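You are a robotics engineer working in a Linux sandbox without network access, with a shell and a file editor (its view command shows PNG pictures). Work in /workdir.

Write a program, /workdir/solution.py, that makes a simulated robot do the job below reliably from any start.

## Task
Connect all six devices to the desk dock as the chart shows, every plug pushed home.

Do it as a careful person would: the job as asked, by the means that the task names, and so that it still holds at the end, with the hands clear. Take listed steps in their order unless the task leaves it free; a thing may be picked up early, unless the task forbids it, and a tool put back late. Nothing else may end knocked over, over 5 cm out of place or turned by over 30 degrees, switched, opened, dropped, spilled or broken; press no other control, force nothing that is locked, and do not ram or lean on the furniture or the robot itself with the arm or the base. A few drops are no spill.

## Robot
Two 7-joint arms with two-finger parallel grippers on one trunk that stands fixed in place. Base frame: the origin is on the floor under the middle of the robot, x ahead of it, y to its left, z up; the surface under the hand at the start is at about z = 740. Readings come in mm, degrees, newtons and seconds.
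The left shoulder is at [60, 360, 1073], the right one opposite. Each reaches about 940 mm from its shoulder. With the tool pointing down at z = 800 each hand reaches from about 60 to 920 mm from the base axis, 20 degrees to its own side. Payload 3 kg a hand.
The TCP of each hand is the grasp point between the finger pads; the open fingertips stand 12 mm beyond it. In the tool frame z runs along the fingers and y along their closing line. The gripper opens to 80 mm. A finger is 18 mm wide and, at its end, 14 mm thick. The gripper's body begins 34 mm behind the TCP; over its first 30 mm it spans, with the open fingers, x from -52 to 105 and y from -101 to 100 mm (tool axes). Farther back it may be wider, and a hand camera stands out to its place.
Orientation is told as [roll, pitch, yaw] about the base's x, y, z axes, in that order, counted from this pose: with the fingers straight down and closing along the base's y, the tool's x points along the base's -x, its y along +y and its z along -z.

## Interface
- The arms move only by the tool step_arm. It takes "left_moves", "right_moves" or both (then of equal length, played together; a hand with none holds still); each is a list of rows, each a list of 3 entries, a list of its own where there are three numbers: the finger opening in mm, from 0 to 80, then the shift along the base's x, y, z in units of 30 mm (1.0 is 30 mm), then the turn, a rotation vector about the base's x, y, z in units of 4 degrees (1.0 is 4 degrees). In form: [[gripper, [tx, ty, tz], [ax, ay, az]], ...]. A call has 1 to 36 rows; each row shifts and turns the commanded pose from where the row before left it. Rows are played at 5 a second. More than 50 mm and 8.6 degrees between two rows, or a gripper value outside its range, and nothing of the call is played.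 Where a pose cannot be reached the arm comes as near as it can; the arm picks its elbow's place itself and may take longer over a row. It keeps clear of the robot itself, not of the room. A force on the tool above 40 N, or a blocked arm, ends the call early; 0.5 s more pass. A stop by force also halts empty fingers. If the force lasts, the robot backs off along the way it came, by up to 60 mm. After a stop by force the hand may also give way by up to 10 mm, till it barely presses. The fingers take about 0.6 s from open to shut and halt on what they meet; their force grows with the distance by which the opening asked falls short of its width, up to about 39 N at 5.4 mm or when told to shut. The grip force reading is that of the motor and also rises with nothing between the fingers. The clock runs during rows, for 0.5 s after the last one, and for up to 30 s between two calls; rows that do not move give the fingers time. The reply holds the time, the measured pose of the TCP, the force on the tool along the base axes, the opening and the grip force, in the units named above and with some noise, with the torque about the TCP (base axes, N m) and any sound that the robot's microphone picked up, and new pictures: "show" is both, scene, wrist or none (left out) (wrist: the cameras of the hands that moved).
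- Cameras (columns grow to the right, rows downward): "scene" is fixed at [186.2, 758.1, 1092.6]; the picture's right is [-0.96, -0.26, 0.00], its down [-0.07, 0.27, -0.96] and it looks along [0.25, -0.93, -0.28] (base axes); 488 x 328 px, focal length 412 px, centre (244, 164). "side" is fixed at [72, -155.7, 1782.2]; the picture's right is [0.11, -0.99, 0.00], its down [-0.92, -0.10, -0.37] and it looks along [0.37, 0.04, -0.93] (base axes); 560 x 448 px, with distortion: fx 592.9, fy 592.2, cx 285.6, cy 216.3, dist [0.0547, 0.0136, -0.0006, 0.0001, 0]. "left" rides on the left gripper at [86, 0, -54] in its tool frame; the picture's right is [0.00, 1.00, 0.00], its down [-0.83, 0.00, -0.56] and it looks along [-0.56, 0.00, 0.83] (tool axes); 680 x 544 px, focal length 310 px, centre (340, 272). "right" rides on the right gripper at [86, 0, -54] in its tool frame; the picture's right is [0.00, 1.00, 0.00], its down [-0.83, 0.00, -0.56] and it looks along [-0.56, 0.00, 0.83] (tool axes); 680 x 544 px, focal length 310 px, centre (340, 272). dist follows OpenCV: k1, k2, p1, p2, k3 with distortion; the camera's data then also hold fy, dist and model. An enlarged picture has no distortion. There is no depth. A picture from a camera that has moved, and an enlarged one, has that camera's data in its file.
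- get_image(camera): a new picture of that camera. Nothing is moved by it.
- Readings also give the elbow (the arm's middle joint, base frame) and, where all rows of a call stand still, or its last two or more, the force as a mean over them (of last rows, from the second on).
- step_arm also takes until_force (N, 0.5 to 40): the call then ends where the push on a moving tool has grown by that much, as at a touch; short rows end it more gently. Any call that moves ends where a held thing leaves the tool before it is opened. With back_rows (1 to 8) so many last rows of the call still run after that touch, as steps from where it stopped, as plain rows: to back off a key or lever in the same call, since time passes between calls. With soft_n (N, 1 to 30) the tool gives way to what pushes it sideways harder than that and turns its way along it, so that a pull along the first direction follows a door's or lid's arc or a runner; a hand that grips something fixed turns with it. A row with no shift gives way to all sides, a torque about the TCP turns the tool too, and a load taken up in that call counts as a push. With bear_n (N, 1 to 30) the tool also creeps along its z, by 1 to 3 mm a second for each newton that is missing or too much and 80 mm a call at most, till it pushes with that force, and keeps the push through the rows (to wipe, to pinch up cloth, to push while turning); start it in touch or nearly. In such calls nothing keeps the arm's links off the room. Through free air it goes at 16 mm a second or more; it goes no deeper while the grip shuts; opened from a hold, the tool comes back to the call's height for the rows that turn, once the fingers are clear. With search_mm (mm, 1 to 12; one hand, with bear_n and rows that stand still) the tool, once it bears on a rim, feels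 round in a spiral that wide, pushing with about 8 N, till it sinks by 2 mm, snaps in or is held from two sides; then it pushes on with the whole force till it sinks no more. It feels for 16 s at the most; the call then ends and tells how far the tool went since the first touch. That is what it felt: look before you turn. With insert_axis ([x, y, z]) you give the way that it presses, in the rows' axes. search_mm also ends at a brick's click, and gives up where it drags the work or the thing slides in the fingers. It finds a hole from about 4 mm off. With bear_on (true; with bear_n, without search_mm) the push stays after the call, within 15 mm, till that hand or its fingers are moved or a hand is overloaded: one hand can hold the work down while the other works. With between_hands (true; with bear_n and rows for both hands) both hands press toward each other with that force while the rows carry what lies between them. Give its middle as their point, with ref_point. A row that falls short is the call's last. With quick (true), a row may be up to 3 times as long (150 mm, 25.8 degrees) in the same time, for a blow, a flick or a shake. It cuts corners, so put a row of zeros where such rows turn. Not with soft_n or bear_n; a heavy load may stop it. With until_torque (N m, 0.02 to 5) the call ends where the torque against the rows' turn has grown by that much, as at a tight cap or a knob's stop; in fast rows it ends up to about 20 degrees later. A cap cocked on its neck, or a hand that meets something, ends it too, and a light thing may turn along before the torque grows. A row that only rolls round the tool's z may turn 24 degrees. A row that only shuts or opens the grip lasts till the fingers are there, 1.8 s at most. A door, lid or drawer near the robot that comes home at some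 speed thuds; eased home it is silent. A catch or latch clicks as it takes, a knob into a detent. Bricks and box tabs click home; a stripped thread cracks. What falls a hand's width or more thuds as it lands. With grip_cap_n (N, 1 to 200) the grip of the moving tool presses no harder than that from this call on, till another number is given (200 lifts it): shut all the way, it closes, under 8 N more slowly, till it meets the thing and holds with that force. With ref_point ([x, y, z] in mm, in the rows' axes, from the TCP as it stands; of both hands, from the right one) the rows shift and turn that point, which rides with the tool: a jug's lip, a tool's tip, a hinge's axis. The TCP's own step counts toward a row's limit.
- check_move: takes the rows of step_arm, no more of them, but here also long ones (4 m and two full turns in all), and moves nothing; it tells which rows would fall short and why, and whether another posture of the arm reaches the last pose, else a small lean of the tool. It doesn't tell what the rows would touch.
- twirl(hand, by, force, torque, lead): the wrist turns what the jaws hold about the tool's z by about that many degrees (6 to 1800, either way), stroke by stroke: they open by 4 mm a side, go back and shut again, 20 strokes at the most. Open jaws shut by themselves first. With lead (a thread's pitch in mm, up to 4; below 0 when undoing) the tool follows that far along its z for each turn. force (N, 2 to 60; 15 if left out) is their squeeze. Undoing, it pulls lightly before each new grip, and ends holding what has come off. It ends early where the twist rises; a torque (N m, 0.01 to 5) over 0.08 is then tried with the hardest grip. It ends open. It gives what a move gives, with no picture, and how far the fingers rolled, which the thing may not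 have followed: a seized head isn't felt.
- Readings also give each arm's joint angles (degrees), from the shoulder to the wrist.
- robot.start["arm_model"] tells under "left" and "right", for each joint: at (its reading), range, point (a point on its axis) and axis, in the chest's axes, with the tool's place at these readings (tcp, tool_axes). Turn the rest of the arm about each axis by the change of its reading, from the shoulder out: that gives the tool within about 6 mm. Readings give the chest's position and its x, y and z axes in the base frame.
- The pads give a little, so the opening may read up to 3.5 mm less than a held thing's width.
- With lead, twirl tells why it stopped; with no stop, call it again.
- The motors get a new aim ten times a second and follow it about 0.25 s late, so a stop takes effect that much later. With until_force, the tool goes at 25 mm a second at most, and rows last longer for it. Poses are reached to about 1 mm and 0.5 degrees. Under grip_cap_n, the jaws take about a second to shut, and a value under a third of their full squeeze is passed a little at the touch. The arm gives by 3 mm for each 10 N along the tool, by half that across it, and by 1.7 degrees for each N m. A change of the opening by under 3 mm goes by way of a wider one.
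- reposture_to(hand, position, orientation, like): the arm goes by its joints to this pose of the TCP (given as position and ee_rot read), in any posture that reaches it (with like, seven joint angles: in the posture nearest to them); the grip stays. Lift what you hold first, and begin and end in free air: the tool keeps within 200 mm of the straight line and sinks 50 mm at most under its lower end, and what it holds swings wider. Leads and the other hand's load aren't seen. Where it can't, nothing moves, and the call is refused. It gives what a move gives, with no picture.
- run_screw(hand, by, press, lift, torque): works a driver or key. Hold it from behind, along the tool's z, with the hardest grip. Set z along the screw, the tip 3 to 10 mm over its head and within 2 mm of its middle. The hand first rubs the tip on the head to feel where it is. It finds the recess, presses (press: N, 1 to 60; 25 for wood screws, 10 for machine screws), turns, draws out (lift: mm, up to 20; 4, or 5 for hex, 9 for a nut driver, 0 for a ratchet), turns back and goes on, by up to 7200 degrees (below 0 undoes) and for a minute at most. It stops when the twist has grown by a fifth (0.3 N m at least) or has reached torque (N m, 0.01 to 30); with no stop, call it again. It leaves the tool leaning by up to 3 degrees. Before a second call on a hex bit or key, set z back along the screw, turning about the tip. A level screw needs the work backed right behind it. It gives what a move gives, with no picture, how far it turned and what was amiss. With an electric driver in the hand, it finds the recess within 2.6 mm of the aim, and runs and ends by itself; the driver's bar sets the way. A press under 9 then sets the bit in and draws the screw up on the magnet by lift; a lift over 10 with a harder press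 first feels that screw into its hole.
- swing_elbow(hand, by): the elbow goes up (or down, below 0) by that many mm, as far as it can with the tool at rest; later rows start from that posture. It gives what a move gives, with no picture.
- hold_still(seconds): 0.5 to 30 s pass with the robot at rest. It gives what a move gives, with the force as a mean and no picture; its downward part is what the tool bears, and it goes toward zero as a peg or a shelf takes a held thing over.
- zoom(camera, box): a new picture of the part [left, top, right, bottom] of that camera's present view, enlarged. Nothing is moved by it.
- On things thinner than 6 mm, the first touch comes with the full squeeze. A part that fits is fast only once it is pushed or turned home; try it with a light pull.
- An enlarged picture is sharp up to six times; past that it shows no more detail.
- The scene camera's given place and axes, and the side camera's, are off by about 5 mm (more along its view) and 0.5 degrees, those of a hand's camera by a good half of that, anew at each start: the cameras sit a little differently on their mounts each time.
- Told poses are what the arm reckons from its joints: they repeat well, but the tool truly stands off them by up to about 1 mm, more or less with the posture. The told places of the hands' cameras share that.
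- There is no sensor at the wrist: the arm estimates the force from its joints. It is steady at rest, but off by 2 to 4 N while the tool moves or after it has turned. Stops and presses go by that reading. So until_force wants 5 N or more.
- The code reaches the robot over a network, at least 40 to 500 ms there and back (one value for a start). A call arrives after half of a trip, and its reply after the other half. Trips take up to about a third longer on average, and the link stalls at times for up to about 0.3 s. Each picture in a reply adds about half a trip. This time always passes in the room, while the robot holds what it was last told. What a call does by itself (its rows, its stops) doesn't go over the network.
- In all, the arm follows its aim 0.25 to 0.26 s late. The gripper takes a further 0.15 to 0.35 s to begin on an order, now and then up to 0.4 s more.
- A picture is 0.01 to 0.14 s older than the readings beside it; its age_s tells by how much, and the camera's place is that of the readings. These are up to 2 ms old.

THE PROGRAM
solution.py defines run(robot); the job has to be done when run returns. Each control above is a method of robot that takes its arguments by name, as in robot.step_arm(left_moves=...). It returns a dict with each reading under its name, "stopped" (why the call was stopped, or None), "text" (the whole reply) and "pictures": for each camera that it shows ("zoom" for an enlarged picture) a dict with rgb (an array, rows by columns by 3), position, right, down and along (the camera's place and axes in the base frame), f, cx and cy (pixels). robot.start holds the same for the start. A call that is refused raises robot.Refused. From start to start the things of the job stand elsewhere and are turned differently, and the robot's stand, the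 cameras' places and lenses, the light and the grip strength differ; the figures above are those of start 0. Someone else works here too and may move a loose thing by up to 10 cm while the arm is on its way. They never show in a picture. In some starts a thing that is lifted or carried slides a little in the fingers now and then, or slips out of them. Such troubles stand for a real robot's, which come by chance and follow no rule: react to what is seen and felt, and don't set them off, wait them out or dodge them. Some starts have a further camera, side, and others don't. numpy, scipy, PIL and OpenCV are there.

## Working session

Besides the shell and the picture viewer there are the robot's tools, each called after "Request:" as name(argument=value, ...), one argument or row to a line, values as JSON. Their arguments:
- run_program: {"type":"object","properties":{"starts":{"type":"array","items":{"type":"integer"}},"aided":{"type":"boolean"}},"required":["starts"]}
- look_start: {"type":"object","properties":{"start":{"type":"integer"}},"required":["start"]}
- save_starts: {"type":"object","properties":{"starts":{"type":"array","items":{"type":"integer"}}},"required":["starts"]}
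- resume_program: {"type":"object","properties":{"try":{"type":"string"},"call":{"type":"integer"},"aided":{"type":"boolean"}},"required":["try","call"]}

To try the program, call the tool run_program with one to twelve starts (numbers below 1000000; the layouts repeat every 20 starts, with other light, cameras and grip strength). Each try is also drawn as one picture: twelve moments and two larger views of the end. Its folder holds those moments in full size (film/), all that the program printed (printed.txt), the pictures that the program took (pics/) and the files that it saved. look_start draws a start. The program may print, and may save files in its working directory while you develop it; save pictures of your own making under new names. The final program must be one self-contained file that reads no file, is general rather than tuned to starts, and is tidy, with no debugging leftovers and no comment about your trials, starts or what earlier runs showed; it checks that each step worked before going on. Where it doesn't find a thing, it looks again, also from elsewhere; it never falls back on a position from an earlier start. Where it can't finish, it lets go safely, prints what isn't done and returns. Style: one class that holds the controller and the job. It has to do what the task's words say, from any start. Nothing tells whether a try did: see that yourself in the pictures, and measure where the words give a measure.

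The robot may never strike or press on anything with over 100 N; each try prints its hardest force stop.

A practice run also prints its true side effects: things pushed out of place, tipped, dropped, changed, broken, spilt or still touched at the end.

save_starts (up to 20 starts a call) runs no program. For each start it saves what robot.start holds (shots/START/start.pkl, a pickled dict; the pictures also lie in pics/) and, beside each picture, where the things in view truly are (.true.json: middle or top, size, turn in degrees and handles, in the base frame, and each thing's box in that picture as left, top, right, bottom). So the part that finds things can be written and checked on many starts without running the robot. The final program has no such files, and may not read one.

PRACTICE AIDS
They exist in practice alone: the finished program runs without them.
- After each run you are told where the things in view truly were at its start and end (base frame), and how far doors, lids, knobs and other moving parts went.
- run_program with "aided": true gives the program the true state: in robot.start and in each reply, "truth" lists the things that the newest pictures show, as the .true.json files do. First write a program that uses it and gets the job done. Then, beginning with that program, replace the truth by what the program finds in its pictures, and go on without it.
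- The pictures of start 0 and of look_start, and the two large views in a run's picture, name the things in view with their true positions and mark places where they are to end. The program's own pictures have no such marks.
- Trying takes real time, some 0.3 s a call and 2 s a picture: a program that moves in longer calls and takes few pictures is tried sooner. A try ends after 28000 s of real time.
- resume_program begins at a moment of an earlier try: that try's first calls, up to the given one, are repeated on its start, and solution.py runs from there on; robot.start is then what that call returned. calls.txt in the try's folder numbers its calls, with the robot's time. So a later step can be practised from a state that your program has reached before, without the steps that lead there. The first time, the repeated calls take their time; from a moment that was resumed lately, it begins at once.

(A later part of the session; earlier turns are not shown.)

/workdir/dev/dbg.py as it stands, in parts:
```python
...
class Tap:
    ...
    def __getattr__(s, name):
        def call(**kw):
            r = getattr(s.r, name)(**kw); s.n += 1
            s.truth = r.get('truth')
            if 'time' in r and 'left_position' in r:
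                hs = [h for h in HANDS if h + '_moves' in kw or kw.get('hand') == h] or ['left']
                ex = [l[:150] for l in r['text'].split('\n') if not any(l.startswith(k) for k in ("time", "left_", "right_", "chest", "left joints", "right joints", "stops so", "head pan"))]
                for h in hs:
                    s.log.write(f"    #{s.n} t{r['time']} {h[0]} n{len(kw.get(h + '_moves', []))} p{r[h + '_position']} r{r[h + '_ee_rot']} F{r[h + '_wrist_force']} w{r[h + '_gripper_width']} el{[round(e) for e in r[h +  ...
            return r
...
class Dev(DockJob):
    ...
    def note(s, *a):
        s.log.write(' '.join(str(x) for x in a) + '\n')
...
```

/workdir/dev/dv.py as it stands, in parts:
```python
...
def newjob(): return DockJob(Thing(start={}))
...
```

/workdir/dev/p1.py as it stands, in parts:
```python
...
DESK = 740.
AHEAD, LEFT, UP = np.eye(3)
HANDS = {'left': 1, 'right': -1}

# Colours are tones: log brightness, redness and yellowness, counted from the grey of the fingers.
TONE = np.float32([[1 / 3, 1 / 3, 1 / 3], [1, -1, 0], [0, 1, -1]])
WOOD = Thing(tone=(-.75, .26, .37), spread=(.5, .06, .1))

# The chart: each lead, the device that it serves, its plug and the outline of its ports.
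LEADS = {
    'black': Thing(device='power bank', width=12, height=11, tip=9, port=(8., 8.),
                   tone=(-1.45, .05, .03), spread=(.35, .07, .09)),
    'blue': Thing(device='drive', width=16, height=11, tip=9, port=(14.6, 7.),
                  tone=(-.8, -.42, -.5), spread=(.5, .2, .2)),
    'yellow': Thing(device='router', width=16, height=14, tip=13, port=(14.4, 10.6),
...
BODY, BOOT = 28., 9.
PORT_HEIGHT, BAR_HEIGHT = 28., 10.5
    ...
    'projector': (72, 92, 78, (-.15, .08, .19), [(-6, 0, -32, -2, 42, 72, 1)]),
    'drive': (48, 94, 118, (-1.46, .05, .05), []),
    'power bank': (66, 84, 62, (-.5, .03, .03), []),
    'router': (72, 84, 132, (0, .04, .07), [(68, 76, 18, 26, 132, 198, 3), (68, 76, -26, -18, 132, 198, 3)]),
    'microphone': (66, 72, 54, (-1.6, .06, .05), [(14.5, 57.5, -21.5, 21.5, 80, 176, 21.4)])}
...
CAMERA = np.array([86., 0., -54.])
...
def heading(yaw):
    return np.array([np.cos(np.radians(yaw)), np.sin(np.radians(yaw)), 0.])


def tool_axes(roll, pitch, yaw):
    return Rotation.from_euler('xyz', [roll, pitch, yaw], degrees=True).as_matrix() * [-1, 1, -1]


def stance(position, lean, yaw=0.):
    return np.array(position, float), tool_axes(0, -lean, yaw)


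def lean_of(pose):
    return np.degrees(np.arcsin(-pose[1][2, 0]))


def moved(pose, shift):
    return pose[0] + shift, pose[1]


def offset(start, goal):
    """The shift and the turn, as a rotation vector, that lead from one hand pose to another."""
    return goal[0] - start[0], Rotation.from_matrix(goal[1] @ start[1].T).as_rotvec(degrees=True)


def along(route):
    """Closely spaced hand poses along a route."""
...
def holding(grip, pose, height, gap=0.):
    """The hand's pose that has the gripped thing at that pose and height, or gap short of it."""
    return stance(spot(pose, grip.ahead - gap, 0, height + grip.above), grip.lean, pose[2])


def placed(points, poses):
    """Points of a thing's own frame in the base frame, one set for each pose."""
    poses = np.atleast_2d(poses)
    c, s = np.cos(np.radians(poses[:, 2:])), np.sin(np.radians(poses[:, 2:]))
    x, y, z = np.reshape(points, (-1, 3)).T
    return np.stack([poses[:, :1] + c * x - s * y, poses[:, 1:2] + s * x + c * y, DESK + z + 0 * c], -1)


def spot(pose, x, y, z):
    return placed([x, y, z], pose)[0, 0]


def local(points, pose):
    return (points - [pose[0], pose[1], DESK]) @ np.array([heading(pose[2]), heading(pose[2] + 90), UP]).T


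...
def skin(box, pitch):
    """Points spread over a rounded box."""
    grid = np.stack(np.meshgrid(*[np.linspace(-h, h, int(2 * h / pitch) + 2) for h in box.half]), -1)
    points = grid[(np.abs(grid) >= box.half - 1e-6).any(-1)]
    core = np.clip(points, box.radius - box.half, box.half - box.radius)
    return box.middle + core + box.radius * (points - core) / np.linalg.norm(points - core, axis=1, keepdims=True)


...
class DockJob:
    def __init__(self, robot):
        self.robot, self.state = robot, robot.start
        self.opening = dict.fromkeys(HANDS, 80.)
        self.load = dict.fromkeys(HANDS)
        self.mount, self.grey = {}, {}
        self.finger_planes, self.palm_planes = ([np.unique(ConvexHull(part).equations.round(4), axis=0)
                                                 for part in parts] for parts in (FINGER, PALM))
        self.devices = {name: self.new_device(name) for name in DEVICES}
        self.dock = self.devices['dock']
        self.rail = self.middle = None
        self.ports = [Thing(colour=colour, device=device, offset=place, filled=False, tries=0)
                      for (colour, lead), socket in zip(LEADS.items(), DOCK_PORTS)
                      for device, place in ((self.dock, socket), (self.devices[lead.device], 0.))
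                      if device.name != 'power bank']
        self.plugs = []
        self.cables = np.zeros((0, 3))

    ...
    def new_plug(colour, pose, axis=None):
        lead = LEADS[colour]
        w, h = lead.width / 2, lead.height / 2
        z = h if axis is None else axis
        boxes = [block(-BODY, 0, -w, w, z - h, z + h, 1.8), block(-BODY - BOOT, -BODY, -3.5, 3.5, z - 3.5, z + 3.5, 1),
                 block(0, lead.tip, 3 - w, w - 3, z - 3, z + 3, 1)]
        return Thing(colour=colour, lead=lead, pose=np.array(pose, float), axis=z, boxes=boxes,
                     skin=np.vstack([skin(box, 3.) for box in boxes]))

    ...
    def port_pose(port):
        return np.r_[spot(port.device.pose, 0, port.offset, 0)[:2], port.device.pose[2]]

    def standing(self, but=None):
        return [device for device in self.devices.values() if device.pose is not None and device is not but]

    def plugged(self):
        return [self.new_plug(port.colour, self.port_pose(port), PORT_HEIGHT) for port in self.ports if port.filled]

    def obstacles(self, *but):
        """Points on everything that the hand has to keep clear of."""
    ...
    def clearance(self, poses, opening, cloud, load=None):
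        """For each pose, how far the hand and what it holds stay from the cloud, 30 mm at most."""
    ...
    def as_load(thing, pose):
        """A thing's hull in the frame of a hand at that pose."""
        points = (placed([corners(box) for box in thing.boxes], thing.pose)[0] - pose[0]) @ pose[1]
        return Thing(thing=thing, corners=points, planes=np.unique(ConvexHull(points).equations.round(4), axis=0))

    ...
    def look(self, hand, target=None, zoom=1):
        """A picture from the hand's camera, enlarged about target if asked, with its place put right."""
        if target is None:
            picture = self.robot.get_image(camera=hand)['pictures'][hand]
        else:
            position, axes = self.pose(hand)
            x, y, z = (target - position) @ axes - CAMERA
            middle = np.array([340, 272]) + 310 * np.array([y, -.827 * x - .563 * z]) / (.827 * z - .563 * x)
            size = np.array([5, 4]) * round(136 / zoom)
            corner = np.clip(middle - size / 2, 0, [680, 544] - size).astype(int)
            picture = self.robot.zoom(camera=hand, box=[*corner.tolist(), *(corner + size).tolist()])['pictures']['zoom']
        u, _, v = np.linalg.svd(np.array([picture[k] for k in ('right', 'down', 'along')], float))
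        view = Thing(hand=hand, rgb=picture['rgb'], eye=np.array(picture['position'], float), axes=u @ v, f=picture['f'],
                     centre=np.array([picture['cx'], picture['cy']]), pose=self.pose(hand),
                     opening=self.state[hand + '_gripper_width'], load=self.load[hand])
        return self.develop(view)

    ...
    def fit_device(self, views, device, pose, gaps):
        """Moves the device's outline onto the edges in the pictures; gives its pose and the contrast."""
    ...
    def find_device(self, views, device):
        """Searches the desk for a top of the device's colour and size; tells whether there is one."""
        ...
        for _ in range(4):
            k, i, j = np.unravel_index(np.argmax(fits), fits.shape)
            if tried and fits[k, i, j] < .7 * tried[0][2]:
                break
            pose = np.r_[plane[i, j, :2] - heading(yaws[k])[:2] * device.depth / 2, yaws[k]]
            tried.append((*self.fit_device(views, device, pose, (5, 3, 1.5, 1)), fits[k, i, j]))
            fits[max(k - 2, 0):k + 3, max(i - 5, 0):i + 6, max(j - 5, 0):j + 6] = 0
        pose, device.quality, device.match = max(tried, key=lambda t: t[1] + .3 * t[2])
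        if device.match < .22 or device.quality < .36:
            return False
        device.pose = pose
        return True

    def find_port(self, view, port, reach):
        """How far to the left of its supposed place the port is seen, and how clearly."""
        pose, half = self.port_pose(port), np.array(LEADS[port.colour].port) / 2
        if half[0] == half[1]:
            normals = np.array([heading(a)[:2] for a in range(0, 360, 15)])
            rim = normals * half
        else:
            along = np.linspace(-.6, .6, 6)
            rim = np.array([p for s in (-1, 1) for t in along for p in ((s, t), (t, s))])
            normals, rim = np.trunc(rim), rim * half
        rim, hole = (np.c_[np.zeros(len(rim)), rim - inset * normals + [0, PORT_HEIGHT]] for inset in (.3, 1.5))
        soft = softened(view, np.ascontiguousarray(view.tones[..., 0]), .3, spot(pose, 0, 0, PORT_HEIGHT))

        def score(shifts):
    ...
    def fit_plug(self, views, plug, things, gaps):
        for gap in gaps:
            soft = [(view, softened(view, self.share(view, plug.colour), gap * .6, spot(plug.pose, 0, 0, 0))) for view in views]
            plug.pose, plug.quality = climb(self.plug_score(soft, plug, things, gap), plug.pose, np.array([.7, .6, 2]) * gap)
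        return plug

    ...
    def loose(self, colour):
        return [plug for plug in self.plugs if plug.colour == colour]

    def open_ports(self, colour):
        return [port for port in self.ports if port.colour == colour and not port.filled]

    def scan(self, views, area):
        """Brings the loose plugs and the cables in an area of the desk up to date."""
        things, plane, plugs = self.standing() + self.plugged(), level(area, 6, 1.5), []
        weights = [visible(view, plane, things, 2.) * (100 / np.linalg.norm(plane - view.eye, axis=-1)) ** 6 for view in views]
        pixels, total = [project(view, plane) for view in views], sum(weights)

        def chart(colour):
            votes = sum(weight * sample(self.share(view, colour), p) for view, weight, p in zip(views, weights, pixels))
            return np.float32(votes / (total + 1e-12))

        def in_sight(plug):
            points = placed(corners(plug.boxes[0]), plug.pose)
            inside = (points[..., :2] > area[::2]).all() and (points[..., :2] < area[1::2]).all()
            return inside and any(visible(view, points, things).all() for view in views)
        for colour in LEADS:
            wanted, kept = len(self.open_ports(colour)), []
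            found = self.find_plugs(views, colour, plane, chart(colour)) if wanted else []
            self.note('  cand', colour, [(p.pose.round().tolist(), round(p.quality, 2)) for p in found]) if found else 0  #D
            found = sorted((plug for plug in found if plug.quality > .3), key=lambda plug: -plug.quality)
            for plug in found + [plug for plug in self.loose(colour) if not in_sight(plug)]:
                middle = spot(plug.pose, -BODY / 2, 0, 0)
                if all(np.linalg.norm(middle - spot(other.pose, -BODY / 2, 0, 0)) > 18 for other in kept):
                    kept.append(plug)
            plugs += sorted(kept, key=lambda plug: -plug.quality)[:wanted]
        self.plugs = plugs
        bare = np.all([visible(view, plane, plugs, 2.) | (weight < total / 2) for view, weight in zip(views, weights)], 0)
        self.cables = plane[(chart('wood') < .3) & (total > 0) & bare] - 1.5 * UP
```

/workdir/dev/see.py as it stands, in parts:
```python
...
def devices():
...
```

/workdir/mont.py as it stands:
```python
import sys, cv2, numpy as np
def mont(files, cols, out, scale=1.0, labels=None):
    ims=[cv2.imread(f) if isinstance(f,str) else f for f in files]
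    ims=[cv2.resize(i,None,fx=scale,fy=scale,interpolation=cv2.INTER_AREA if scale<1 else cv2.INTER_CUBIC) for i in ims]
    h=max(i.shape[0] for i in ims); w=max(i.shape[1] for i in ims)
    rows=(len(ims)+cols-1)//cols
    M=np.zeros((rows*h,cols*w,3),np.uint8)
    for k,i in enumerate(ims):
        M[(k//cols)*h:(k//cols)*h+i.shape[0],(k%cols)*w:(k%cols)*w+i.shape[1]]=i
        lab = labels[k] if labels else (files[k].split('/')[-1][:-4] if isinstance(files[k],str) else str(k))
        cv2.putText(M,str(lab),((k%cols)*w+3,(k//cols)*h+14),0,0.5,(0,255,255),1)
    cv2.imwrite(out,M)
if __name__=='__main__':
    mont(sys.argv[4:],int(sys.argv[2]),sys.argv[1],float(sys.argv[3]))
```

View /workdir/v/a.png

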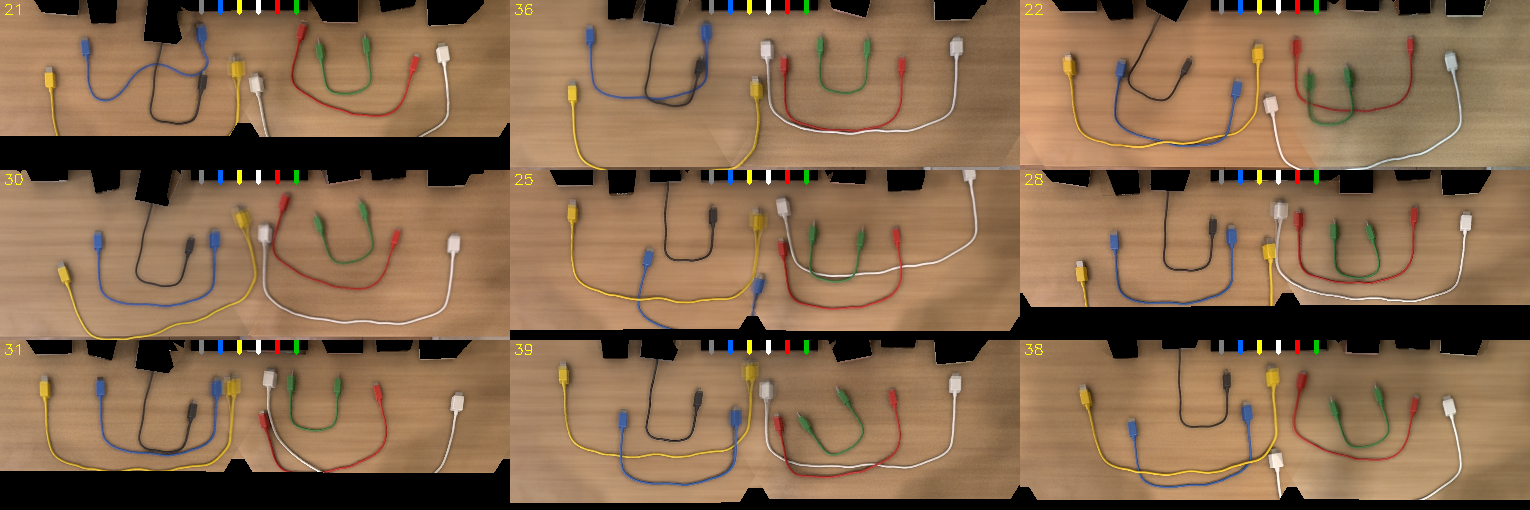

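```bash
cd /workdir/dev; cp p1.py p1_v1.py; cp p2.py p2_v1.py; python - <<'E'
import re
p=open('p1.py').read()
p=p.replace("'drive': (48, 94, 118,","'drive': (48, 97, 118,").replace("'router': (72, 84, 132,","'router': (72, 83, 132,")
p=p.replace("""HANDS = {'left': 1, 'right': -1}
""","""HANDS = {'left': 1, 'right': -1}

# Joint angles of an arm at rest, and at work with its elbow tucked in, away from the wall.
RESTING = (0, -44, 0, 146, 0, 78, 0)
TUCKED = (-55, -45, 80, 145, 50, 60, -20)
""")
p=p.replace("""        self.ports = [Thing(colour=colour, device=device, offset=place, filled=False, tries=0)
""","""        self.ports = [Thing(colour=colour, device=device, offset=place, side=np.sign(socket), filled=False, tries=0)
""")
p=p.replace("""        if device.match < .22 or device.quality < .36:
            return False
        device.pose = pose
        return True
""","""        if device.match < .22 or device.quality < .36:
            return False
        device.pose, device.seated = pose, False
        return True

    def confirm(self, views, device):
        \"\"\"Tells whether the device stands about where it is thought to, and puts its pose right.\"\"\"
        if device.pose is None:
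            return False
        pose, quality = self.fit_device(views, device, device.pose, (4, 2.5, 1.5, 1))
        change = np.abs(pose - device.pose).max()
        self.note('confirm', device.name, device.pose, '->', pose, round(quality, 2))  #D
        if quality < .48 or change > 10:
            return False
        if change > 4 or not device.seated:
            device.pose, device.seated = pose, False
        return True
""")
p=p.replace("""            self.note('  cand', colour, [(p.pose.round().tolist(), round(p.quality, 2)) for p in found]) if found else 0  #D""",
"""            self.note('  cand', colour, *[f'{p.pose.round()}{p.quality:.2f}' for p in found]) if found else 0  #D""")
open('p1.py','w').write(p)
E
cat > p2.py <<'E'

    # ------------------------------------------------------------------ moving

    def pose(self, hand):
        return np.array(self.state[hand + '_position'], float), tool_axes(*self.state[hand + '_ee_rot'])

    def width(self, hand):
        return self.state[hand + '_gripper_width']

    def tucked(self, hand):
        return HANDS[hand] * self.state[hand + '_elbow'][1] < 260

    def rows(self, hand, poses, pace):
        """Rows that take the hand through the poses, with a pause at each."""
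        rows, opening = [], float(self.opening[hand])
        for start, goal in zip([self.pose(hand), *poses], poses):
            shift, turn = offset(start, goal)
            count = int(max(np.linalg.norm(shift) / pace, np.linalg.norm(turn) / 7)) + 1
            rows += [[opening, (shift / count / 30).tolist(), (turn / count / 4).tolist()]] * count
            rows.append([opening, [0, 0, 0], [0, 0, 0]])
        return rows

    def move(self, hand, *poses, pace=40., **options):
        """Moves through the poses; tells whether that went without a stop."""
        rows = self.rows(hand, poses, pace)
        for first in range(0, len(rows), 36):
            self.state = self.robot.step_arm(**{hand + '_moves': rows[first:first + 36]}, **options)
            if self.state['stopped']:
                return False
        return True

    def shift(self, hand, shift, **options):
        return self.move(hand, moved(self.pose(hand), shift), **options)

    def reach(self, hand, *poses, pace=40., within=4.):
        """Moves through the poses in free air and makes sure that the hand is at the last."""
        for route in (poses, poses[-1:], poses[-1:]):
            if not self.move(hand, *route, pace=pace):
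                raise RuntimeError(f"the {hand} hand was stopped: {self.state['stopped']}")
            miss = max(np.linalg.norm(part) for part in offset(self.pose(hand), poses[-1]))
            if miss < within or miss > 25:
                break
        if miss > 4:
            raise RuntimeError(f'the {hand} hand falls short')

    def set_fingers(self, hand, opening):
        self.opening[hand] = opening
        self.shift(hand, 0)

    def let_go(self, hand, opening, way):
        """Opens the fingers and draws them back along their length."""
        self.set_fingers(hand, opening)
        self.load[hand] = None
        self.shift(hand, -way * self.pose(hand)[1][:, 2], pace=15.)

    def travel(self, hand, goal, *but):
        """Goes to a pose by the shortest way that keeps clear of things."""
        start, cloud, load = self.pose(hand), self.obstacles(*but), self.load[hand]
        opening = max(self.width(hand), self.opening[hand])
        ends = self.clearance([start, goal], opening, cloud, load)
        routes = [[start, *[(np.r_[p[0] - back, p[1], max(p[2], DESK + height)], axes) for p, axes in (start, goal)], goal]
                  for height in ((0, 75, 110) if load else (0, 110, 160, 220, 270)) for back in (0, 25, 60, 120)]
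        routes.sort(key=lambda route: sum(np.linalg.norm(b[0] - a[0]) for a, b in zip(route, route[1:])))
        best = None
        for route in routes:
            route = [start] + [b for a, b in zip(route, route[1:]) if np.linalg.norm(b[0] - a[0]) > 0 or b[1] is not a[1]]
            poses = along(route)
            apart = [np.linalg.norm([p - end[0] for p, _ in poses], axis=1) for end in (start, goal)]
            needed = np.minimum(12, np.minimum(ends[0] + apart[0] / 6, ends[1] + apart[1] / 6) - 1.5)
            lack = (needed - self.clearance(poses, opening, cloud, load)).max()
            if best is None or lack < best[0]:
                best = lack, route
            if lack <= 0:
                break
        self.note('travel', hand, [r[0].round().tolist() for r in best[1][1:]], 'lean', round(lean_of(goal)), 'lack', round(best[0], 1), 'ends', ends.round(1))  #D
        if best[0] > 6:
            raise RuntimeError(f'no free way for the {hand} hand')
        self.reach(hand, *best[1][1:], pace=25. if load else 45.)

    def reposture(self, hand, position, joints):
        """Rises well above the desk, and goes by the joints to that place and posture."""
        x, y, z = self.pose(hand)[0]
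        if z < DESK + 245:
            try:
                self.travel(hand, stance((np.clip(x, 420, 480), y, DESK + 260), 0))
            except RuntimeError:
                self.shift(hand, [-20, 0, 120], pace=15.)
        self.state = self.robot.reposture_to(hand=hand, position=list(position), orientation=[0, 0, 0], like=list(joints))
        if self.state['stopped']:
            raise RuntimeError(f"the {hand} arm was stopped: {self.state['stopped']}")

    def park(self, hand):
        rest = (380, 410 * HANDS[hand], 1150)
        if np.linalg.norm(self.pose(hand)[0] - rest) > 20:
            self.reposture(hand, rest, RESTING)

    def take_over(self, side):
        """Gives the hand of that side, ready for work, while the other gets out of its way."""
        hand, other = ('left', 'right') if side > 0 else ('right', 'left')
        self.park(other)
        if not self.tucked(hand):
            self.reposture(hand, (430, 260 * HANDS[hand], 1020), TUCKED)
        return hand

    def vantage(self, place, yaw, lean, back, height):
        """A roomy pose that has the camera so far behind and above a place, or else farther off."""
        cloud = self.obstacles()
        for extra in range(0, 300, 15):
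            eye, axes = stance(place - (back + .7 * extra) * heading(yaw) + (height + extra) * UP, lean, yaw)
            pose = eye - axes @ CAMERA, axes
            if self.clearance([pose], 80, cloud)[0] > 18:
                break
        return pose

    # ------------------------------------------------------------------ surveying

    def look_with_both(self, x, middle, spread, z, lean):
        for hand in HANDS:
            if self.pose(hand)[0][2] < DESK + 235 or self.tucked(hand):
                self.park(hand)
        self.opening = dict.fromkeys(HANDS, 80.)
        rows = {hand: self.rows(hand, [stance((x, middle + side * spread, z), lean)], 45.) for hand, side in HANDS.items()}
        count = max(map(len, rows.values()))
        self.state = self.robot.step_arm(**{hand + '_moves': own + own[-1:] * (count - len(own)) for hand, own in rows.items()})
        return [self.look(hand) for hand in HANDS]

    def survey(self):
        """Finds the dock, the devices and the plugs, from further places as long as a device is missing."""
        views = self.look_with_both(440, -35, 265, 990, -20) + self.look_with_both(620, -35, 265, 1060, -15)
        for x, spread in ((520, 200), (380, 200), (680, 330), (None, None)):
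            if self.confirm(views, self.dock) or self.find_device(views, self.dock):
                break
            if x is None:
                raise RuntimeError('the dock is not to be seen')
            views += self.look_with_both(x, -35, spread, 1080, -10)
        if self.rail is None:
            self.rail, self.middle = self.dock.pose[0] + self.dock.depth + 8, self.dock.pose[1]
        others = [device for device in self.devices.values() if device is not self.dock]
        for back, spread, lean in ((-10, 320, -10), (120, 400, 0), (40, 220, -10), (200, 300, 0)):
            views += self.look_with_both(min(self.rail - back, 740), self.middle, spread, 1060, lean)
            others = [device for device in others if not self.confirm(views, device)]
            others = [device for device in others if not self.find_device(views, device)]
            self.note('devices', *[f'{d.name}{d.pose}' for d in self.devices.values()], 'missing', [d.name for d in others])  #D
            if not others:
                break
        self.scan(views, self.desk_area())
        self.note('plugs', *[f'{p.colour}{p.pose.round()}{p.quality:.2f}' for p in self.plugs])  #D

    def desk_area(self):
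        return np.array([self.rail - 390, self.rail, self.middle - 590, self.middle + 540])

    def search_plugs(self, hand, colour):
        """Looks over the hand's half of the desk, from further places as long as a plug is missing."""
        self.opening[hand] = 80.
        for back, across in ((200, 200), (230, 0), (170, 380), (280, 150), (140, 100)):
            if len(self.loose(colour)) == len(self.open_ports(colour)):
                return
            self.travel(hand, stance((max(self.rail - back, 380), self.middle + HANDS[hand] * across, DESK + 235), -10))
            self.scan([self.look(hand)], self.desk_area())

    def locate(self, device):
        """Looks at a device from close by, and searches for it if it isn't where it was; gives the hand."""
        for attempt in range(3):
            if device.pose is not None:
                hand = self.take_over(1 if device is self.dock else device.pose[1] - self.middle)
                self.opening[hand] = 80.
                back = 110 if device.pose[0] > self.rail else 170
                self.travel(hand, self.vantage(spot(device.pose, 0, 0, 0), 0, 6, back, device.height + 120))
                views = [self.look(hand)]
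                if self.confirm(views, device):
                    return hand
                if not attempt and self.find_device(views, device):
                    continue
            self.survey()
        raise RuntimeError(f'the {device.name} is not to be seen')

    # ------------------------------------------------------------------ setting the devices against the rail

    def push_pose(self, device, lean, face):
        """The hand's pose with its fingertips at a face that stands square at that x."""
        tips = 11.7 * np.sin(np.radians(lean)) + 9 * np.cos(np.radians(lean))
        return stance((face - tips, device.pose[1], DESK + (55 if device is self.dock else 45)), lean)

    def plan_push(self, device, opening, first):
        """The x to which the hand can push the device's face from first on, and the least lean for that."""
        flush, cloud = self.rail - device.depth, self.obstacles(device)
        own = placed(device.skin[device.skin[:, 2] > 75], (flush, device.pose[1], 0))[0]
        faces, plans = np.linspace(first - 14, flush, 25), [(0, 0)]
        for lean in (14, 32, 43):
            poses = [self.push_pose(device, lean, face) for face in faces]
            if self.clearance(poses[-1:], opening, own)[0] > 3:
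                free = np.cumprod(self.clearance(poses, opening, cloud) > 3).sum()
                plans.append((faces[free - 1] if free else 0, lean))
        self.note('push plans', device.name, round(flush, 1), np.round(plans).tolist())  #D
        return max(plans, key=lambda plan: min(plan[0], flush - self.slack(device)))

    @staticmethod
    def slack(device):
        """The power bank takes no plug, so it only has to be out of the way."""
        return 18 if device.name == 'power bank' else 0

    def seat(self, device):
        """Pushes a device square against the rail, which then takes the push of its plug."""
        face, slack, device.seated = None, self.slack(device), False
        for _ in range(6):
            hand = self.locate(device)
            gap = self.rail - device.depth - device.pose[0]
            if device.pose[0] > self.rail:
                self.fetch(hand, device)
            elif slack and gap < slack + 3:
                device.seated = True
                return
            elif face is not None and abs(device.pose[2]) < 3 and abs(device.pose[0] - face) < 5 and gap < 7:
                device.pose, device.seated = np.array([face, device.pose[1], 0.]), True
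                return
            else:
                face = self.push(hand, device)
                if face is None:
                    return
        raise RuntimeError(f'the {device.name} does not come to stand against the rail')

    def push(self, hand, device):
        """One push with both fingertips; gives the x at which the face stopped, None if there is no room."""
        flush, yaw, opening = self.rail - device.depth, device.pose[2], min(device.width - 40, 62)
        first = min(device.pose[0] - device.width / 2 * abs(np.sin(np.radians(yaw))), flush)
        farthest, lean = self.plan_push(device, opening, first)
        if farthest < min(first + 6, flush):
            return None
        self.opening[hand] = opening
        self.travel(hand, self.push_pose(device, lean, first - 14))
        beyond = 18 if device is self.dock else 5 if farthest == flush else 0
        self.move(hand, self.push_pose(device, lean, farthest + beyond), pace=2. if beyond > 5 else 3., until_force=16)
        for drag in range(4):
            face = self.pose(hand)[0][0] - self.push_pose(device, lean, 0)[0][0]
            self.note('pushed', device.name, 'short', round(flush - face, 1), self.state[hand + '_wrist_force'], bool(self.state['stopped']))  #D
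            if beyond != 5 or flush - face < 2 or abs(yaw) < 3 or drag == 3:
                break
            # Wedged on a rear corner: draw the front sideways, round that corner.
            device.pose[1] = self.pose(hand)[0][1] + np.sign(yaw) * min(flush - face, 10) * device.depth / device.width
            self.move(hand, self.push_pose(device, lean, flush + 2), pace=2., until_force=16)
        self.shift(hand, -25 * AHEAD, pace=15.)
        device.pose = np.array([face, device.pose[1], 0.])
        if device is self.dock:
            self.rail = face + device.depth - 2
        return face

    def plan_carry(self, device):
        """A grip from above and a free place before the rail, for a device that stands behind it."""
        box, side = [box for box in device.boxes if box.half.min() > 10][-1], np.sign(device.pose[1] - self.middle)
        whole, fixed = self.obstacles(*self.plugs), self.obstacles(device, *self.plugs)
        places = [np.array([self.rail - device.depth - gap, self.middle + side * across, 0.])
                  for gap in (8, 30, 55, 80) for across in range(150, 411, 6)]
        best = None
        for lean, short in itertools.product((12, 0, 24, -10), (4, 12)):
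            grip = Thing(lean=lean, ahead=box.middle[0] - short * (box.half[0] > 25), above=box.middle[2] + box.half[2] - 21)
            grasp = holding(grip, device.pose, 0)
            room = self.clearance(along([moved(grasp, 50 * UP), grasp]), 80, whole).min()
            load = self.as_load(device, grasp)
            for place in places if room > 2 else []:
                cost = (self.rail - place[0]) / 2 + abs(place[1] - device.pose[1]) / 8 + abs(lean - 12) + short + 40 / room
                if best is None or cost < best[0] - 1:
                    down = holding(grip, place, 0)
                    seated = holding(grip, (self.rail - device.depth - 20, *place[1:]), 0)
                    flank = fixed[(fixed[:, 2] < DESK + 40)]
                    free = min(self.clearance([down, moved(down, 40 * UP)], 80, fixed).min() + 10,
                               self.clearance([down, seated], 0, flank, load).min())
                    cost += 6 * max(24 - free, 0)
                    if free > 12 and (best is None or cost < best[0]):
                        best = cost, grip, place
        if best is None:
            raise RuntimeError(f'no way to carry the {device.name}')
        return best[1:]

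    def fetch(self, hand, device):
        """Lifts a device over the rail and sets it down before it."""
        grip, place = self.plan_carry(device)
        self.note('carry', grip, place)  #D
        ground = np.array([place[0] - 45, self.rail, place[1] - device.width / 2 - 20, place[1] + device.width / 2 + 20])
        for plug in list(self.plugs):
            points = placed(plug.skin, plug.pose)[0, :, :2]
            if ((points > ground[::2]) & (points < ground[1::2])).all(1).any():
                self.clear_away(hand, plug, ground[0] - 25)
        self.opening[hand] = 80.
        self.travel(hand, holding(grip, device.pose, 65))
        if not self.confirm([self.look(hand)], device):
            return
        grasp, down, cloud = holding(grip, device.pose, 0), holding(grip, place, 0), self.obstacles(device)
        load = self.as_load(device, grasp)
        routes = [[moved(pose, height * UP) for pose in (grasp, *via, down)] for height in (68, 80, 95, 130, 146, 190)
                  for via in ([], [(np.r_[grasp[0][0], down[0][1:]], down[1])], [(np.r_[grasp[0][0] + 15, down[0][1:]], down[1])])]
        route = next((route for route in routes if self.clearance(along(route), 80, cloud, load).min() > 9), routes[-1])
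        self.reach(hand, moved(grasp, 42 * UP), within=1.)
        if self.move(hand, grasp, pace=5., until_force=8):
            self.set_fingers(hand, 0)
            self.note('route', [r[0].round().tolist() for r in route], self.width(hand))  #D
            if 30 < self.width(hand) < device.width + 3:
                if self.move(hand, *route, moved(down, 22 * UP), pace=18.):
                    device.pose = place
                elif self.width(hand) > 30:
                    down = grasp
                    self.move(hand, (np.r_[self.pose(hand)[0][:2], route[0][0][2] + 15], self.pose(hand)[1]),
                              moved(route[0], 15 * UP), moved(grasp, 35 * UP), pace=12.)
                if self.width(hand) > 30:
                    self.move(hand, moved(down, -2 * UP), pace=2., until_force=7)
        self.let_go(hand, 80, 50)

    # ------------------------------------------------------------------ picking plugs up and laying them down

    def plan_grip(self, plug, port):
        """The best grip on a plug with which the hand fits both where it lies and at the port, if any."""
        cloud, width, best = self.obstacles(plug), plug.lead.width, None
        hanging = [(-BODY - BOOT - d, 0, PORT_HEIGHT - d / 4) for d in range(0, 60, 3)]
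        cables = np.vstack([self.cables] + [placed(hanging, other.pose)[0] for other in self.plugged()])
        cables = cables[np.linalg.norm(cables - spot(plug.pose, -BODY, 0, 0), axis=1) < 55]
        q = local(cables, plug.pose)
        cables = cables[(np.abs(q[:, 1]) > 6) | (q[:, 0] > -BODY) | (q[:, 2] > 6)]
        for lean, back in itertools.product((6, 14, 22, 28, 32, 36), (12, 16, 20, 24, 26, 28)):
            tips = 12 * np.cos(np.radians(lean)) + 9 * np.sin(np.radians(lean))
            grip = Thing(lean=lean, ahead=-back, above=tips + 1.6 - plug.lead.height / 2)
            cost = abs(lean - 12) / 4 + abs(back - 15 - lean / 5) / 2
            if port:
                room = self.clearance([holding(grip, self.port_pose(port), PORT_HEIGHT)], width + 2, cloud)[0]
                cost += 20 / min(room, 6) if room > 1.5 else np.inf
            grasp = holding(grip, plug.pose, plug.axis)
            for gap in (7, 4.5, 2.5) if best is None or cost < best[0] else ():
                room = self.clearance([grasp, moved(grasp, 15 * UP)], width + 2 * gap, cloud).min()
                crossed = min(self.clearance([grasp], opening, cables)[0] for opening in (0, width + 2 * gap)) < 0
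                total = cost + 8 / gap + (12 / min(room, 6) if room > 1 else np.inf) + 6 * crossed
                if total < (best[0] if best else np.inf):
                    best = total, Thing(**vars(grip), opening=width + 2 * gap, crossed=crossed)
        return best and best[1]

    def plug_for(self, port):
        """Of a lead's loose plugs, the one at the port's end of it."""
        outward = -port.side if port.device is self.dock else port.side
        return max(self.loose(port.colour), key=lambda plug: plug.pose[1] * outward)

    def sight_plug(self, hand, plug, port):
        """Looks at a plug from close by until it lies where the camera was aimed; gives it as seen."""
        for _ in range(4):
            grip = self.plan_grip(plug, port)
            self.opening[hand], lean = 44., grip.lean if grip else 10
            place = spot(plug.pose, -BODY / 2, 0, 0)
            self.travel(hand, self.vantage(place, np.clip(plug.pose[2], -45, 45), lean, 100, 125 - 1.5 * lean))
            self.scan([self.look(hand)], np.array([place[0] - 90, min(place[0] + 130, self.rail), place[1] - 140, place[1] + 140]))
            seen = list(self.plugs)
            self.search_plugs(hand, plug.colour)
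            if not self.loose(plug.colour):
                break
            old = plug.pose
            plug = self.plug_for(port) if port else min(self.loose(plug.colour), key=lambda p: np.abs(p.pose - old)[:2].sum())
            self.note('sighted', plug.colour, old, '->', plug.pose, round(plug.quality, 2))  #D
            if any(plug is other for other in seen) and np.linalg.norm(plug.pose[:2] - old[:2]) < 35:
                return plug
        raise RuntimeError(f'the {plug.colour} plug is not to be seen')

    def grasp(self, hand, plug, grip):
        """Closes the fingers on a plug, and notes in the grip how it sits in them."""
        grasp, lead = holding(grip, plug.pose, plug.axis), plug.lead
        self.note('pick', plug.colour, grip)  #D
        self.opening[hand] = grip.opening
        self.travel(hand, moved(grasp, 22 * UP), plug)
        self.reach(hand, moved(grasp, 14 * UP), within=.8)
        if not self.move(hand, grasp, pace=3., until_force=9):
            self.shift(hand, .7 * UP)
        for second in (False, True):
            if second:
                # A cable may lie beside the plug: close above it.
                self.set_fingers(hand, grip.opening)
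                self.move(hand, moved(grasp, 4.2 * UP))
            ahead, _, above = local(self.pose(hand)[0], plug.pose) - plug.axis * UP
            if above > grip.above + 6:
                break
            self.set_fingers(hand, 0)
            self.note('gripped', round(self.width(hand) - lead.width, 1), 'ahead', round(ahead, 1), 'high', round(above - grip.above, 1), self.state[hand + '_wrist_force'])  #D
            if abs(self.width(hand) - lead.width + .8) < 1.5:
                grip.ahead, grip.above = ahead, above
                self.plugs = [other for other in self.plugs if other is not plug]
                self.load[hand] = self.as_load(plug, holding(grip, plug.pose, plug.axis))
                self.load[hand].grip = grip
                return
        self.let_go(hand, grip.opening, 35)
        raise RuntimeError(f'the fingers did not close on the {plug.colour} plug alone')

    def pick(self, hand, plug, grip):
        self.grasp(hand, plug, grip)
        self.shift(hand, (PORT_HEIGHT + 18 - plug.axis) * UP, pace=12.)
        self.check_hold(hand)

    def check_hold(self, hand):
        plug = self.load[hand].thing
        if self.width(hand) < plug.lead.width - 3:
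            self.load[hand] = None
            raise RuntimeError(f'the {plug.colour} plug slipped out of the fingers')

    def lay_down(self, hand, limit):
        """Lays the held plug on a free spot nearby, with its front short of that x."""
        self.check_hold(hand)
        load = self.load[hand]
        plug, grip = load.thing, load.grip
        x, y = self.pose(hand)[0][:2]
        cloud, best = np.vstack([self.obstacles(), self.cables]), None
        for dx, dy in itertools.product(range(0, -101, -20), range(-75, 76, 15)):
            pose = np.array([max(min(x - grip.ahead, limit) + dx, 370), y + dy, 0.])
            room = min(self.clearance([holding(grip, pose, plug.axis)], plug.lead.width + extra, cloud, load)[0] for extra in (0, 18))
            cost = np.hypot(dx, dy) - 15 * min(room, 8)
            if best is None or cost < best[0]:
                best = cost, pose
        plug = self.new_plug(plug.colour, best[1])
        down = holding(grip, plug.pose, plug.axis)
        self.note('lay down', plug.colour, best)  #D
        self.travel(hand, moved(down, 35 * UP))
        self.reach(hand, moved(down, 14 * UP))
        self.move(hand, down, pace=2.5, until_force=7)
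        self.let_go(hand, plug.lead.width + 10, 35)
        self.plugs.append(plug)

    def clear_away(self, hand, plug, limit):
        """Moves a plug that lies in the way, or where it can't be gripped well, to a free spot."""
        plug = self.sight_plug(hand, plug, None)
        grip = self.plan_grip(plug, None)
        if not grip:
            raise RuntimeError(f'the {plug.colour} plug is out of reach of the fingers')
        self.pick(hand, plug, grip)
        self.lay_down(hand, limit)

    # ------------------------------------------------------------------ plugging in

    def connect(self, port):
        if not port.device.seated:
            self.seat(port.device)
        if not port.device.seated:
            raise RuntimeError(f'no room to push the {port.device.name} against the rail')
        hand = self.take_over(port.side)
        self.search_plugs(hand, port.colour)
        if not self.loose(port.colour):
            raise RuntimeError(f'no loose {port.colour} plug is to be seen')
        plug = self.sight_plug(hand, self.plug_for(port), port)
        if not self.plan_grip(plug, port):
            self.clear_away(hand, plug, self.rail - 150)
            plug = self.sight_plug(hand, self.plug_for(port), port)
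        grip = self.plan_grip(plug, port)
        if not grip:
            raise RuntimeError(f'no room for the fingers at the {port.colour} plug')
        self.pick(hand, plug, grip)
        self.line_up(hand, port)
        if not self.push_home(hand, port):
            self.inspect(port)

    def line_up(self, hand, port):
        """Sights the port over the held plug, and brings the tip before it."""
        grip, tip, device = self.load[hand].grip, LEADS[port.colour].tip, port.device

        def aim(gap, rise=0.):
            return holding(grip, self.port_pose(port), PORT_HEIGHT + rise, tip + gap)
        self.travel(hand, aim(30, 18))
        self.reach(hand, aim(30, -7))
        self.check_hold(hand)
        (side, up), quality = self.find_port(self.look(hand, spot(self.port_pose(port), 0, 0, PORT_HEIGHT), 4), port, 8)
        self.note('port', port.colour, device.name, round(side, 1), round(up, 1), round(quality, 2))  #D
        if quality < .55 or abs(up - 1) > 2.5:
            device.seated = False
            raise RuntimeError(f'the {port.colour} port of the {device.name} is not where it was')
        device.pose[1] += side
        self.reach(hand, aim(15), aim(5), pace=10., within=.7)
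        self.check_hold(hand)

    def push_home(self, hand, port):
        """Pushes the held plug in and lets go of it; tells whether it was heard to click."""
        lead, device = LEADS[port.colour], port.device
        home, way = holding(self.load[hand].grip, self.port_pose(port), PORT_HEIGHT), heading(device.pose[2])
        self.move(hand, moved(home, 6 * way), pace=2.5, until_force=24)
        for last in (False, True):
            clicked = any(line.startswith('heard') and 'snap' in line for line in self.state['text'].splitlines())
            short = (home[0] - self.pose(hand)[0]) @ way
            self.note('INSERT', port.colour, device.name, 'snap', clicked, 'short', (home[0] - self.pose(hand)[0]).round(1), self.state[hand + '_wrist_force'], bool(self.state['stopped']), self.state.get('heard'))  #D
            if clicked or last:
                break
            if short > lead.tip - 3:
                self.shift(hand, 0, bear_n=22, search_mm=5, insert_axis=way.tolist())
            else:
                self.shift(hand, (max(short, 0) + self.rail - device.depth - device.pose[0] + 14) * way, pace=2., until_force=28)
        if not clicked and short > lead.tip - 3:
            self.shift(hand, -25 * way, pace=8.)
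            raise RuntimeError(f'the {port.colour} plug does not enter the port of the {device.name}')
        port.filled, device.seated = True, device.seated and short > -8
        self.let_go(hand, lead.width + 5, 35)
        return clicked

    def inspect(self, port):
        """Looks whether a plug sits home; one that stands out is pushed in, one that is gone is noted."""
        for again in (False, True):
            if again:
                self.locate(port.device)
            hand, home = self.take_over(port.side), self.port_pose(port)
            self.opening[hand] = 44.
            self.travel(hand, self.vantage(spot(home, -BODY / 2, 0, 0), 0, 14, 110, 135))
            plug = self.new_plug(port.colour, home, PORT_HEIGHT)
            self.fit_plug([self.look(hand)], plug, self.standing(), (3.5, 2.5, 1.5, 1))
            ahead, side, _ = local(spot(plug.pose, 0, 0, 0), home)
            seen = plug.quality > .35 and abs(side) < 4
            self.note('inspect', port.colour, port.device.name, round(ahead, 1), round(side, 1), round(plug.pose[2] - home[2]), round(plug.quality, 2))  #D
            if seen and abs(ahead) < 3:
                return True
        port.filled = False
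        plug.pose[2] = home[2]
        grip = self.plan_grip(plug, None) if seen and ahead > -plug.lead.tip else None
        if grip:
            self.grasp(hand, plug, grip)
            self.push_home(hand, port)
        return False

    # ------------------------------------------------------------------ the job

    def attempt(self, step, *things):
        """Runs a step and gives its result; if it fails, says why and frees the hands."""
        try:
            return step(*things)
        except (RuntimeError, self.robot.Refused) as trouble:
            print(f'{self.state["time"]:.0f} s: {trouble}')
            self.note('TROUBLE', trouble)  #D
        for hand in HANDS:
            try:
                if self.load[hand]:
                    self.lay_down(hand, self.rail - 150)
            except (RuntimeError, self.robot.Refused):
                if self.load[hand]:
                    self.shift(hand, (DESK + 17 - self.pose(hand)[0][2]) * UP, pace=4., until_force=7)
                    self.let_go(hand, self.width(hand) + 10, 40)

    def drawback(self, port):
        """What speaks against doing this port next: above all, plugs on which its lead would come to lie."""
        hand = 'left' if port.side > 0 else 'right'
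        cost = 150 * (port.device is not self.dock) + 60 * port.tries + 5 * (not self.tucked(hand)) - abs(port.offset) / 40
        if self.loose(port.colour) and port.device.pose is not None:
            plug, pose = self.plug_for(port), self.port_pose(port)
            bends = [spot(pose, -20, 0, 0), spot(pose, -90, 0, 0), spot(plug.pose, -60, 0, 0)]
            lead = np.vstack([np.linspace(a, b, 12) for a, b in zip(bends, bends[1:])])
            cost += (pose[0] - plug.pose[0]) / 50
            cost += sum(max(32 - np.linalg.norm(lead - spot(other.pose, -BODY / 2, 0, 0), axis=1).min(), 0)
                        for other in self.plugs if other is not plug)
        return cost

    def seat_all(self):
        """Seats the dock, then side by side the devices, the foremost first."""
        others = sorted(self.standing(self.dock), key=lambda d: d.pose[0] if d.pose[0] < self.rail else 0)
        left = [device for device in others if device.pose[1] > self.middle]
        right = [device for device in others if device.pose[1] <= self.middle]
        for device in [self.dock] + 2 * left + 2 * right:
            if not device.seated:
                self.attempt(self.seat, device)

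    def work(self):
        for _ in range(2):
            if self.rail is None:
                self.attempt(self.survey)
        for _ in range(4 if self.rail else 0):
            if not all(port.filled for port in self.ports):
                self.seat_all()
            while ports := [port for port in self.ports if not port.filled and port.tries < 5]:
                port = min(ports, key=self.drawback)
                self.note('NEXT', port.colour, port.device.name, *[f'{p.colour[:3]}{self.drawback(p):.0f}' for p in ports])  #D
                port.tries += 1
                self.attempt(self.connect, port)
            first = 1 if self.tucked('left') else -1
            filled = sorted((p for p in self.ports if p.filled), key=lambda p: (-first * p.side, -first * self.port_pose(p)[1]))
            if all([self.attempt(self.inspect, port) for port in filled]):
                break
        for hand in HANDS:
            self.attempt(self.park, hand)
        for port in self.ports:
            if not port.filled:
                print(f'Not done: the {port.colour} plug in the {port.device.name}.')


def run(robot):
    DockJob(robot).work()
E
sed -i 's/        return Thing(colour=colour, lead=lead, pose=np.array(pose, float), axis=z, boxes=boxes,/        return Thing(colour=colour, lead=lead, pose=np.array(pose, float), axis=z, boxes=boxes, quality=0.,/' p1.py
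cat > t8.py <<'E'
from dv import *
import cProfile,pstats
for s in sys.argv[1:]:
    J=newjob(); D,P=pickle.load(open(f'/workdir/runs/s{s}/all.pkl','rb'))
    for k in D: J.devices[k].pose=D[k].copy()
    J.rail,J.middle=D['dock'][0]+90,D['dock'][1]
    for d in J.devices.values(): d.pose[0]=J.rail-d.depth; d.pose[2]=0
    for c,p,*_ in P:
        if abs(p[2])>120: p=np.r_[p[0]+30,p[1],0]
        J.plugs.append(J.new_plug(c,p))
    J.state={'left_elbow':[0,360,0],'right_elbow':[0,-100,0]}; o=[]
    while ports:=[p for p in J.ports if not p.filled]:
        p=min(ports,key=J.drawback); o.append(f'{p.colour[:3]}{J.drawback(p)-150*(p.device is not J.dock):.0f}')
        pl=J.plug_for(p); g=J.plan_grip(pl,p); o[-1]+=f'/{g.lean}{"x"*bool(g.crossed)}' if g else '/NONE'
        J.plugs=[q for q in J.plugs if q is not pl]; p.filled=True
        J.state={'left_elbow':[0,100 if p.side>0 else 360,0],'right_elbow':[0,-100 if p.side<0 else -360,0]}
    print(s,*o)
E
python t8.py $(seq 20 39)
```

```text
20 red-0/14 gre0/14 whi1/NONE blu5/14 bla0/14 yel1/14 blu1/36 yel3/NONE red7/32 whi2/14 gre2/36
21 red-1/14 gre-1/14 whi2/14 blu4/14 bla0/14 yel2/14 blu1/36 yel3/36 gre6/36 whi1/14 red2/32
22 red-0/14 gre0/14 whi3/14 bla5/14 yel1/14 blu2/14 blu2/36 yel2/36 red6/32 whi2/14 gre3/36
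23 gre-2/14 red-0/14 whi3/14 bla4/NONE blu-0/14 yel2/14 blu1/36 yel2/36 whi6/14 gre1/36 red2/32
24 gre0/14 red0/14 whi3/14 bla5/14 blu1/14 yel1/14 yel2/36 blu2/36 whi6/14 gre2/36 red3/32
25 gre-0/14 bla4/14 yel1/14 blu3/14 whi5/14 red1/14 whi-1/NONE red2/36 gre2/36 yel6/36 blu3/36
26 bla4/14 blu-1/14 yel1/14 whi5/14 red1/14 gre-0/14 whi2/14 red2/32 gre3/36 yel6/36 blu2/36
27 red-0/14 gre-0/14 whi2/14 bla4/NONE blu-0/14 yel4/14 blu1/36 yel2/36 whi6/14 red2/32 gre2/36
28 gre-0/14 red-0/14 whi1/14 blu6/14 bla-1/14 yel2/14 blu2/36 yel4/36 whi6/14 red1/32 gre2/36
29 gre-1/14 red1/14 bla5/14 blu1/14 yel2/14 whi5/14 red2/32 gre2/36 whi2/14 blu6/36 yel2/NONE
30 red-0/14 gre-1/14 whi2/14 bla5/14 blu1/14 yel1/14 blu2/36 yel4/36 gre6/36 whi2/14 red2/32
31 gre-1/14 whi1/14 red1/14 yel6/NONE blu-0/14 bla-0/14 blu1/36 yel1/36 gre6/36 red2/32 whi2/14
32 red-0/14 gre-1/14 whi2/14 bla4/14 blu-0/14 yel3/14 blu1/36 yel2/36 red6/32 whi2/14 gre2/36
33 gre-1/14 bla4/14 blu0/14 yel1/14 whi6/14 red2/14 whi1/14 red2/32 gre2/36 blu6/36 yel2/36
34 gre-1/14 red0/14 whi1/14 blu5/14 bla-0/14 yel3/14 yel1/36 blu2/36 whi6/14 gre1/36 red2/32
35 gre-1/14 red-0/14 whi1/NONE bla4/14 blu-0/14 yel1/14 blu1/36 yel1/36 whi6/14 red1/32 gre2/36
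36 gre-1/14 red1/14 whi1/14 yel8/14 blu5/14 bla-0/14 blu1/36 yel3/NONE whi6/14 gre1/36 red2/32
37 whi1/14 red-1/14 gre-0/14 bla4/14 blu-1/6 yel1/14 blu1/36 yel1/36 red6/32 whi1/14 gre2/36
38 red-0/14 gre-0/14 bla4/14 yel0/14 blu1/14 whi9/14 gre2/36 whi2/14 red2/32 yel7/NONE blu3/32
39 gre0/14 whi1/14 red1/14 bla4/14 yel0/14 blu1/14 yel1/NONE blu2/NONE whi6/14 gre2/36 red2/32
```

```bash
cd /workdir/dev; cat > t9.py <<'E'
from dv import *
for s,c in ((20,'white'),(23,'black'),(27,'black'),(31,'yellow'),(35,'white')):
    J=newjob(); D,P=pickle.load(open(f'/workdir/runs/s{s}/all.pkl','rb'))
    for k in D: J.devices[k].pose=D[k].copy()
    J.rail,J.middle=D['dock'][0]+90,D['dock'][1]
    for d in J.devices.values(): d.pose[0]=J.rail-d.depth; d.pose[2]=0
    for cc,p,*_ in P: J.plugs.append(J.new_plug(cc,p))
    port=[p for p in J.ports if p.colour==c and p.device is J.dock][0]; pl=J.plug_for(port)
    g=Thing(lean=14,ahead=-20,above=15.4-pl.lead.height/2); gr=holding(g,pl.pose,pl.axis)
    print(s,c,pl.pose,[(t.colour if hasattr(t,'colour') else t.name,t.pose.round(),r.round(1)) for t in J.plugs+J.standing() if t is not pl and (r:=J.clearance([gr],pl.lead.width+5,placed(t.skin,t.pose)[0])[0])<6])
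E
python t9.py
```

```text
20 white [ 470.92 -128.15   -1.5 ] [('yellow', array([469., -91.,   5.]), np.float64(-0.2))]
23 black [548.03 -20.95   5.  ] [('blue', array([553., -51.,   2.]), np.float64(-1.7))]
27 black [497.73  80.44   4.5 ] [('blue', array([500.,  47.,  -1.]), np.float64(0.2))]
31 yellow [490.75 -32.8    0.  ] [('blue', array([490.,  -4.,  -2.]), np.float64(-3.2))]
35 white [ 593.41 -173.64    0.  ] [('yellow', array([ 602., -141.,   -4.]), np.float64(-0.7)), ('red', array([ 587., -212.,   -2.]), np.float64(5.2))]
```

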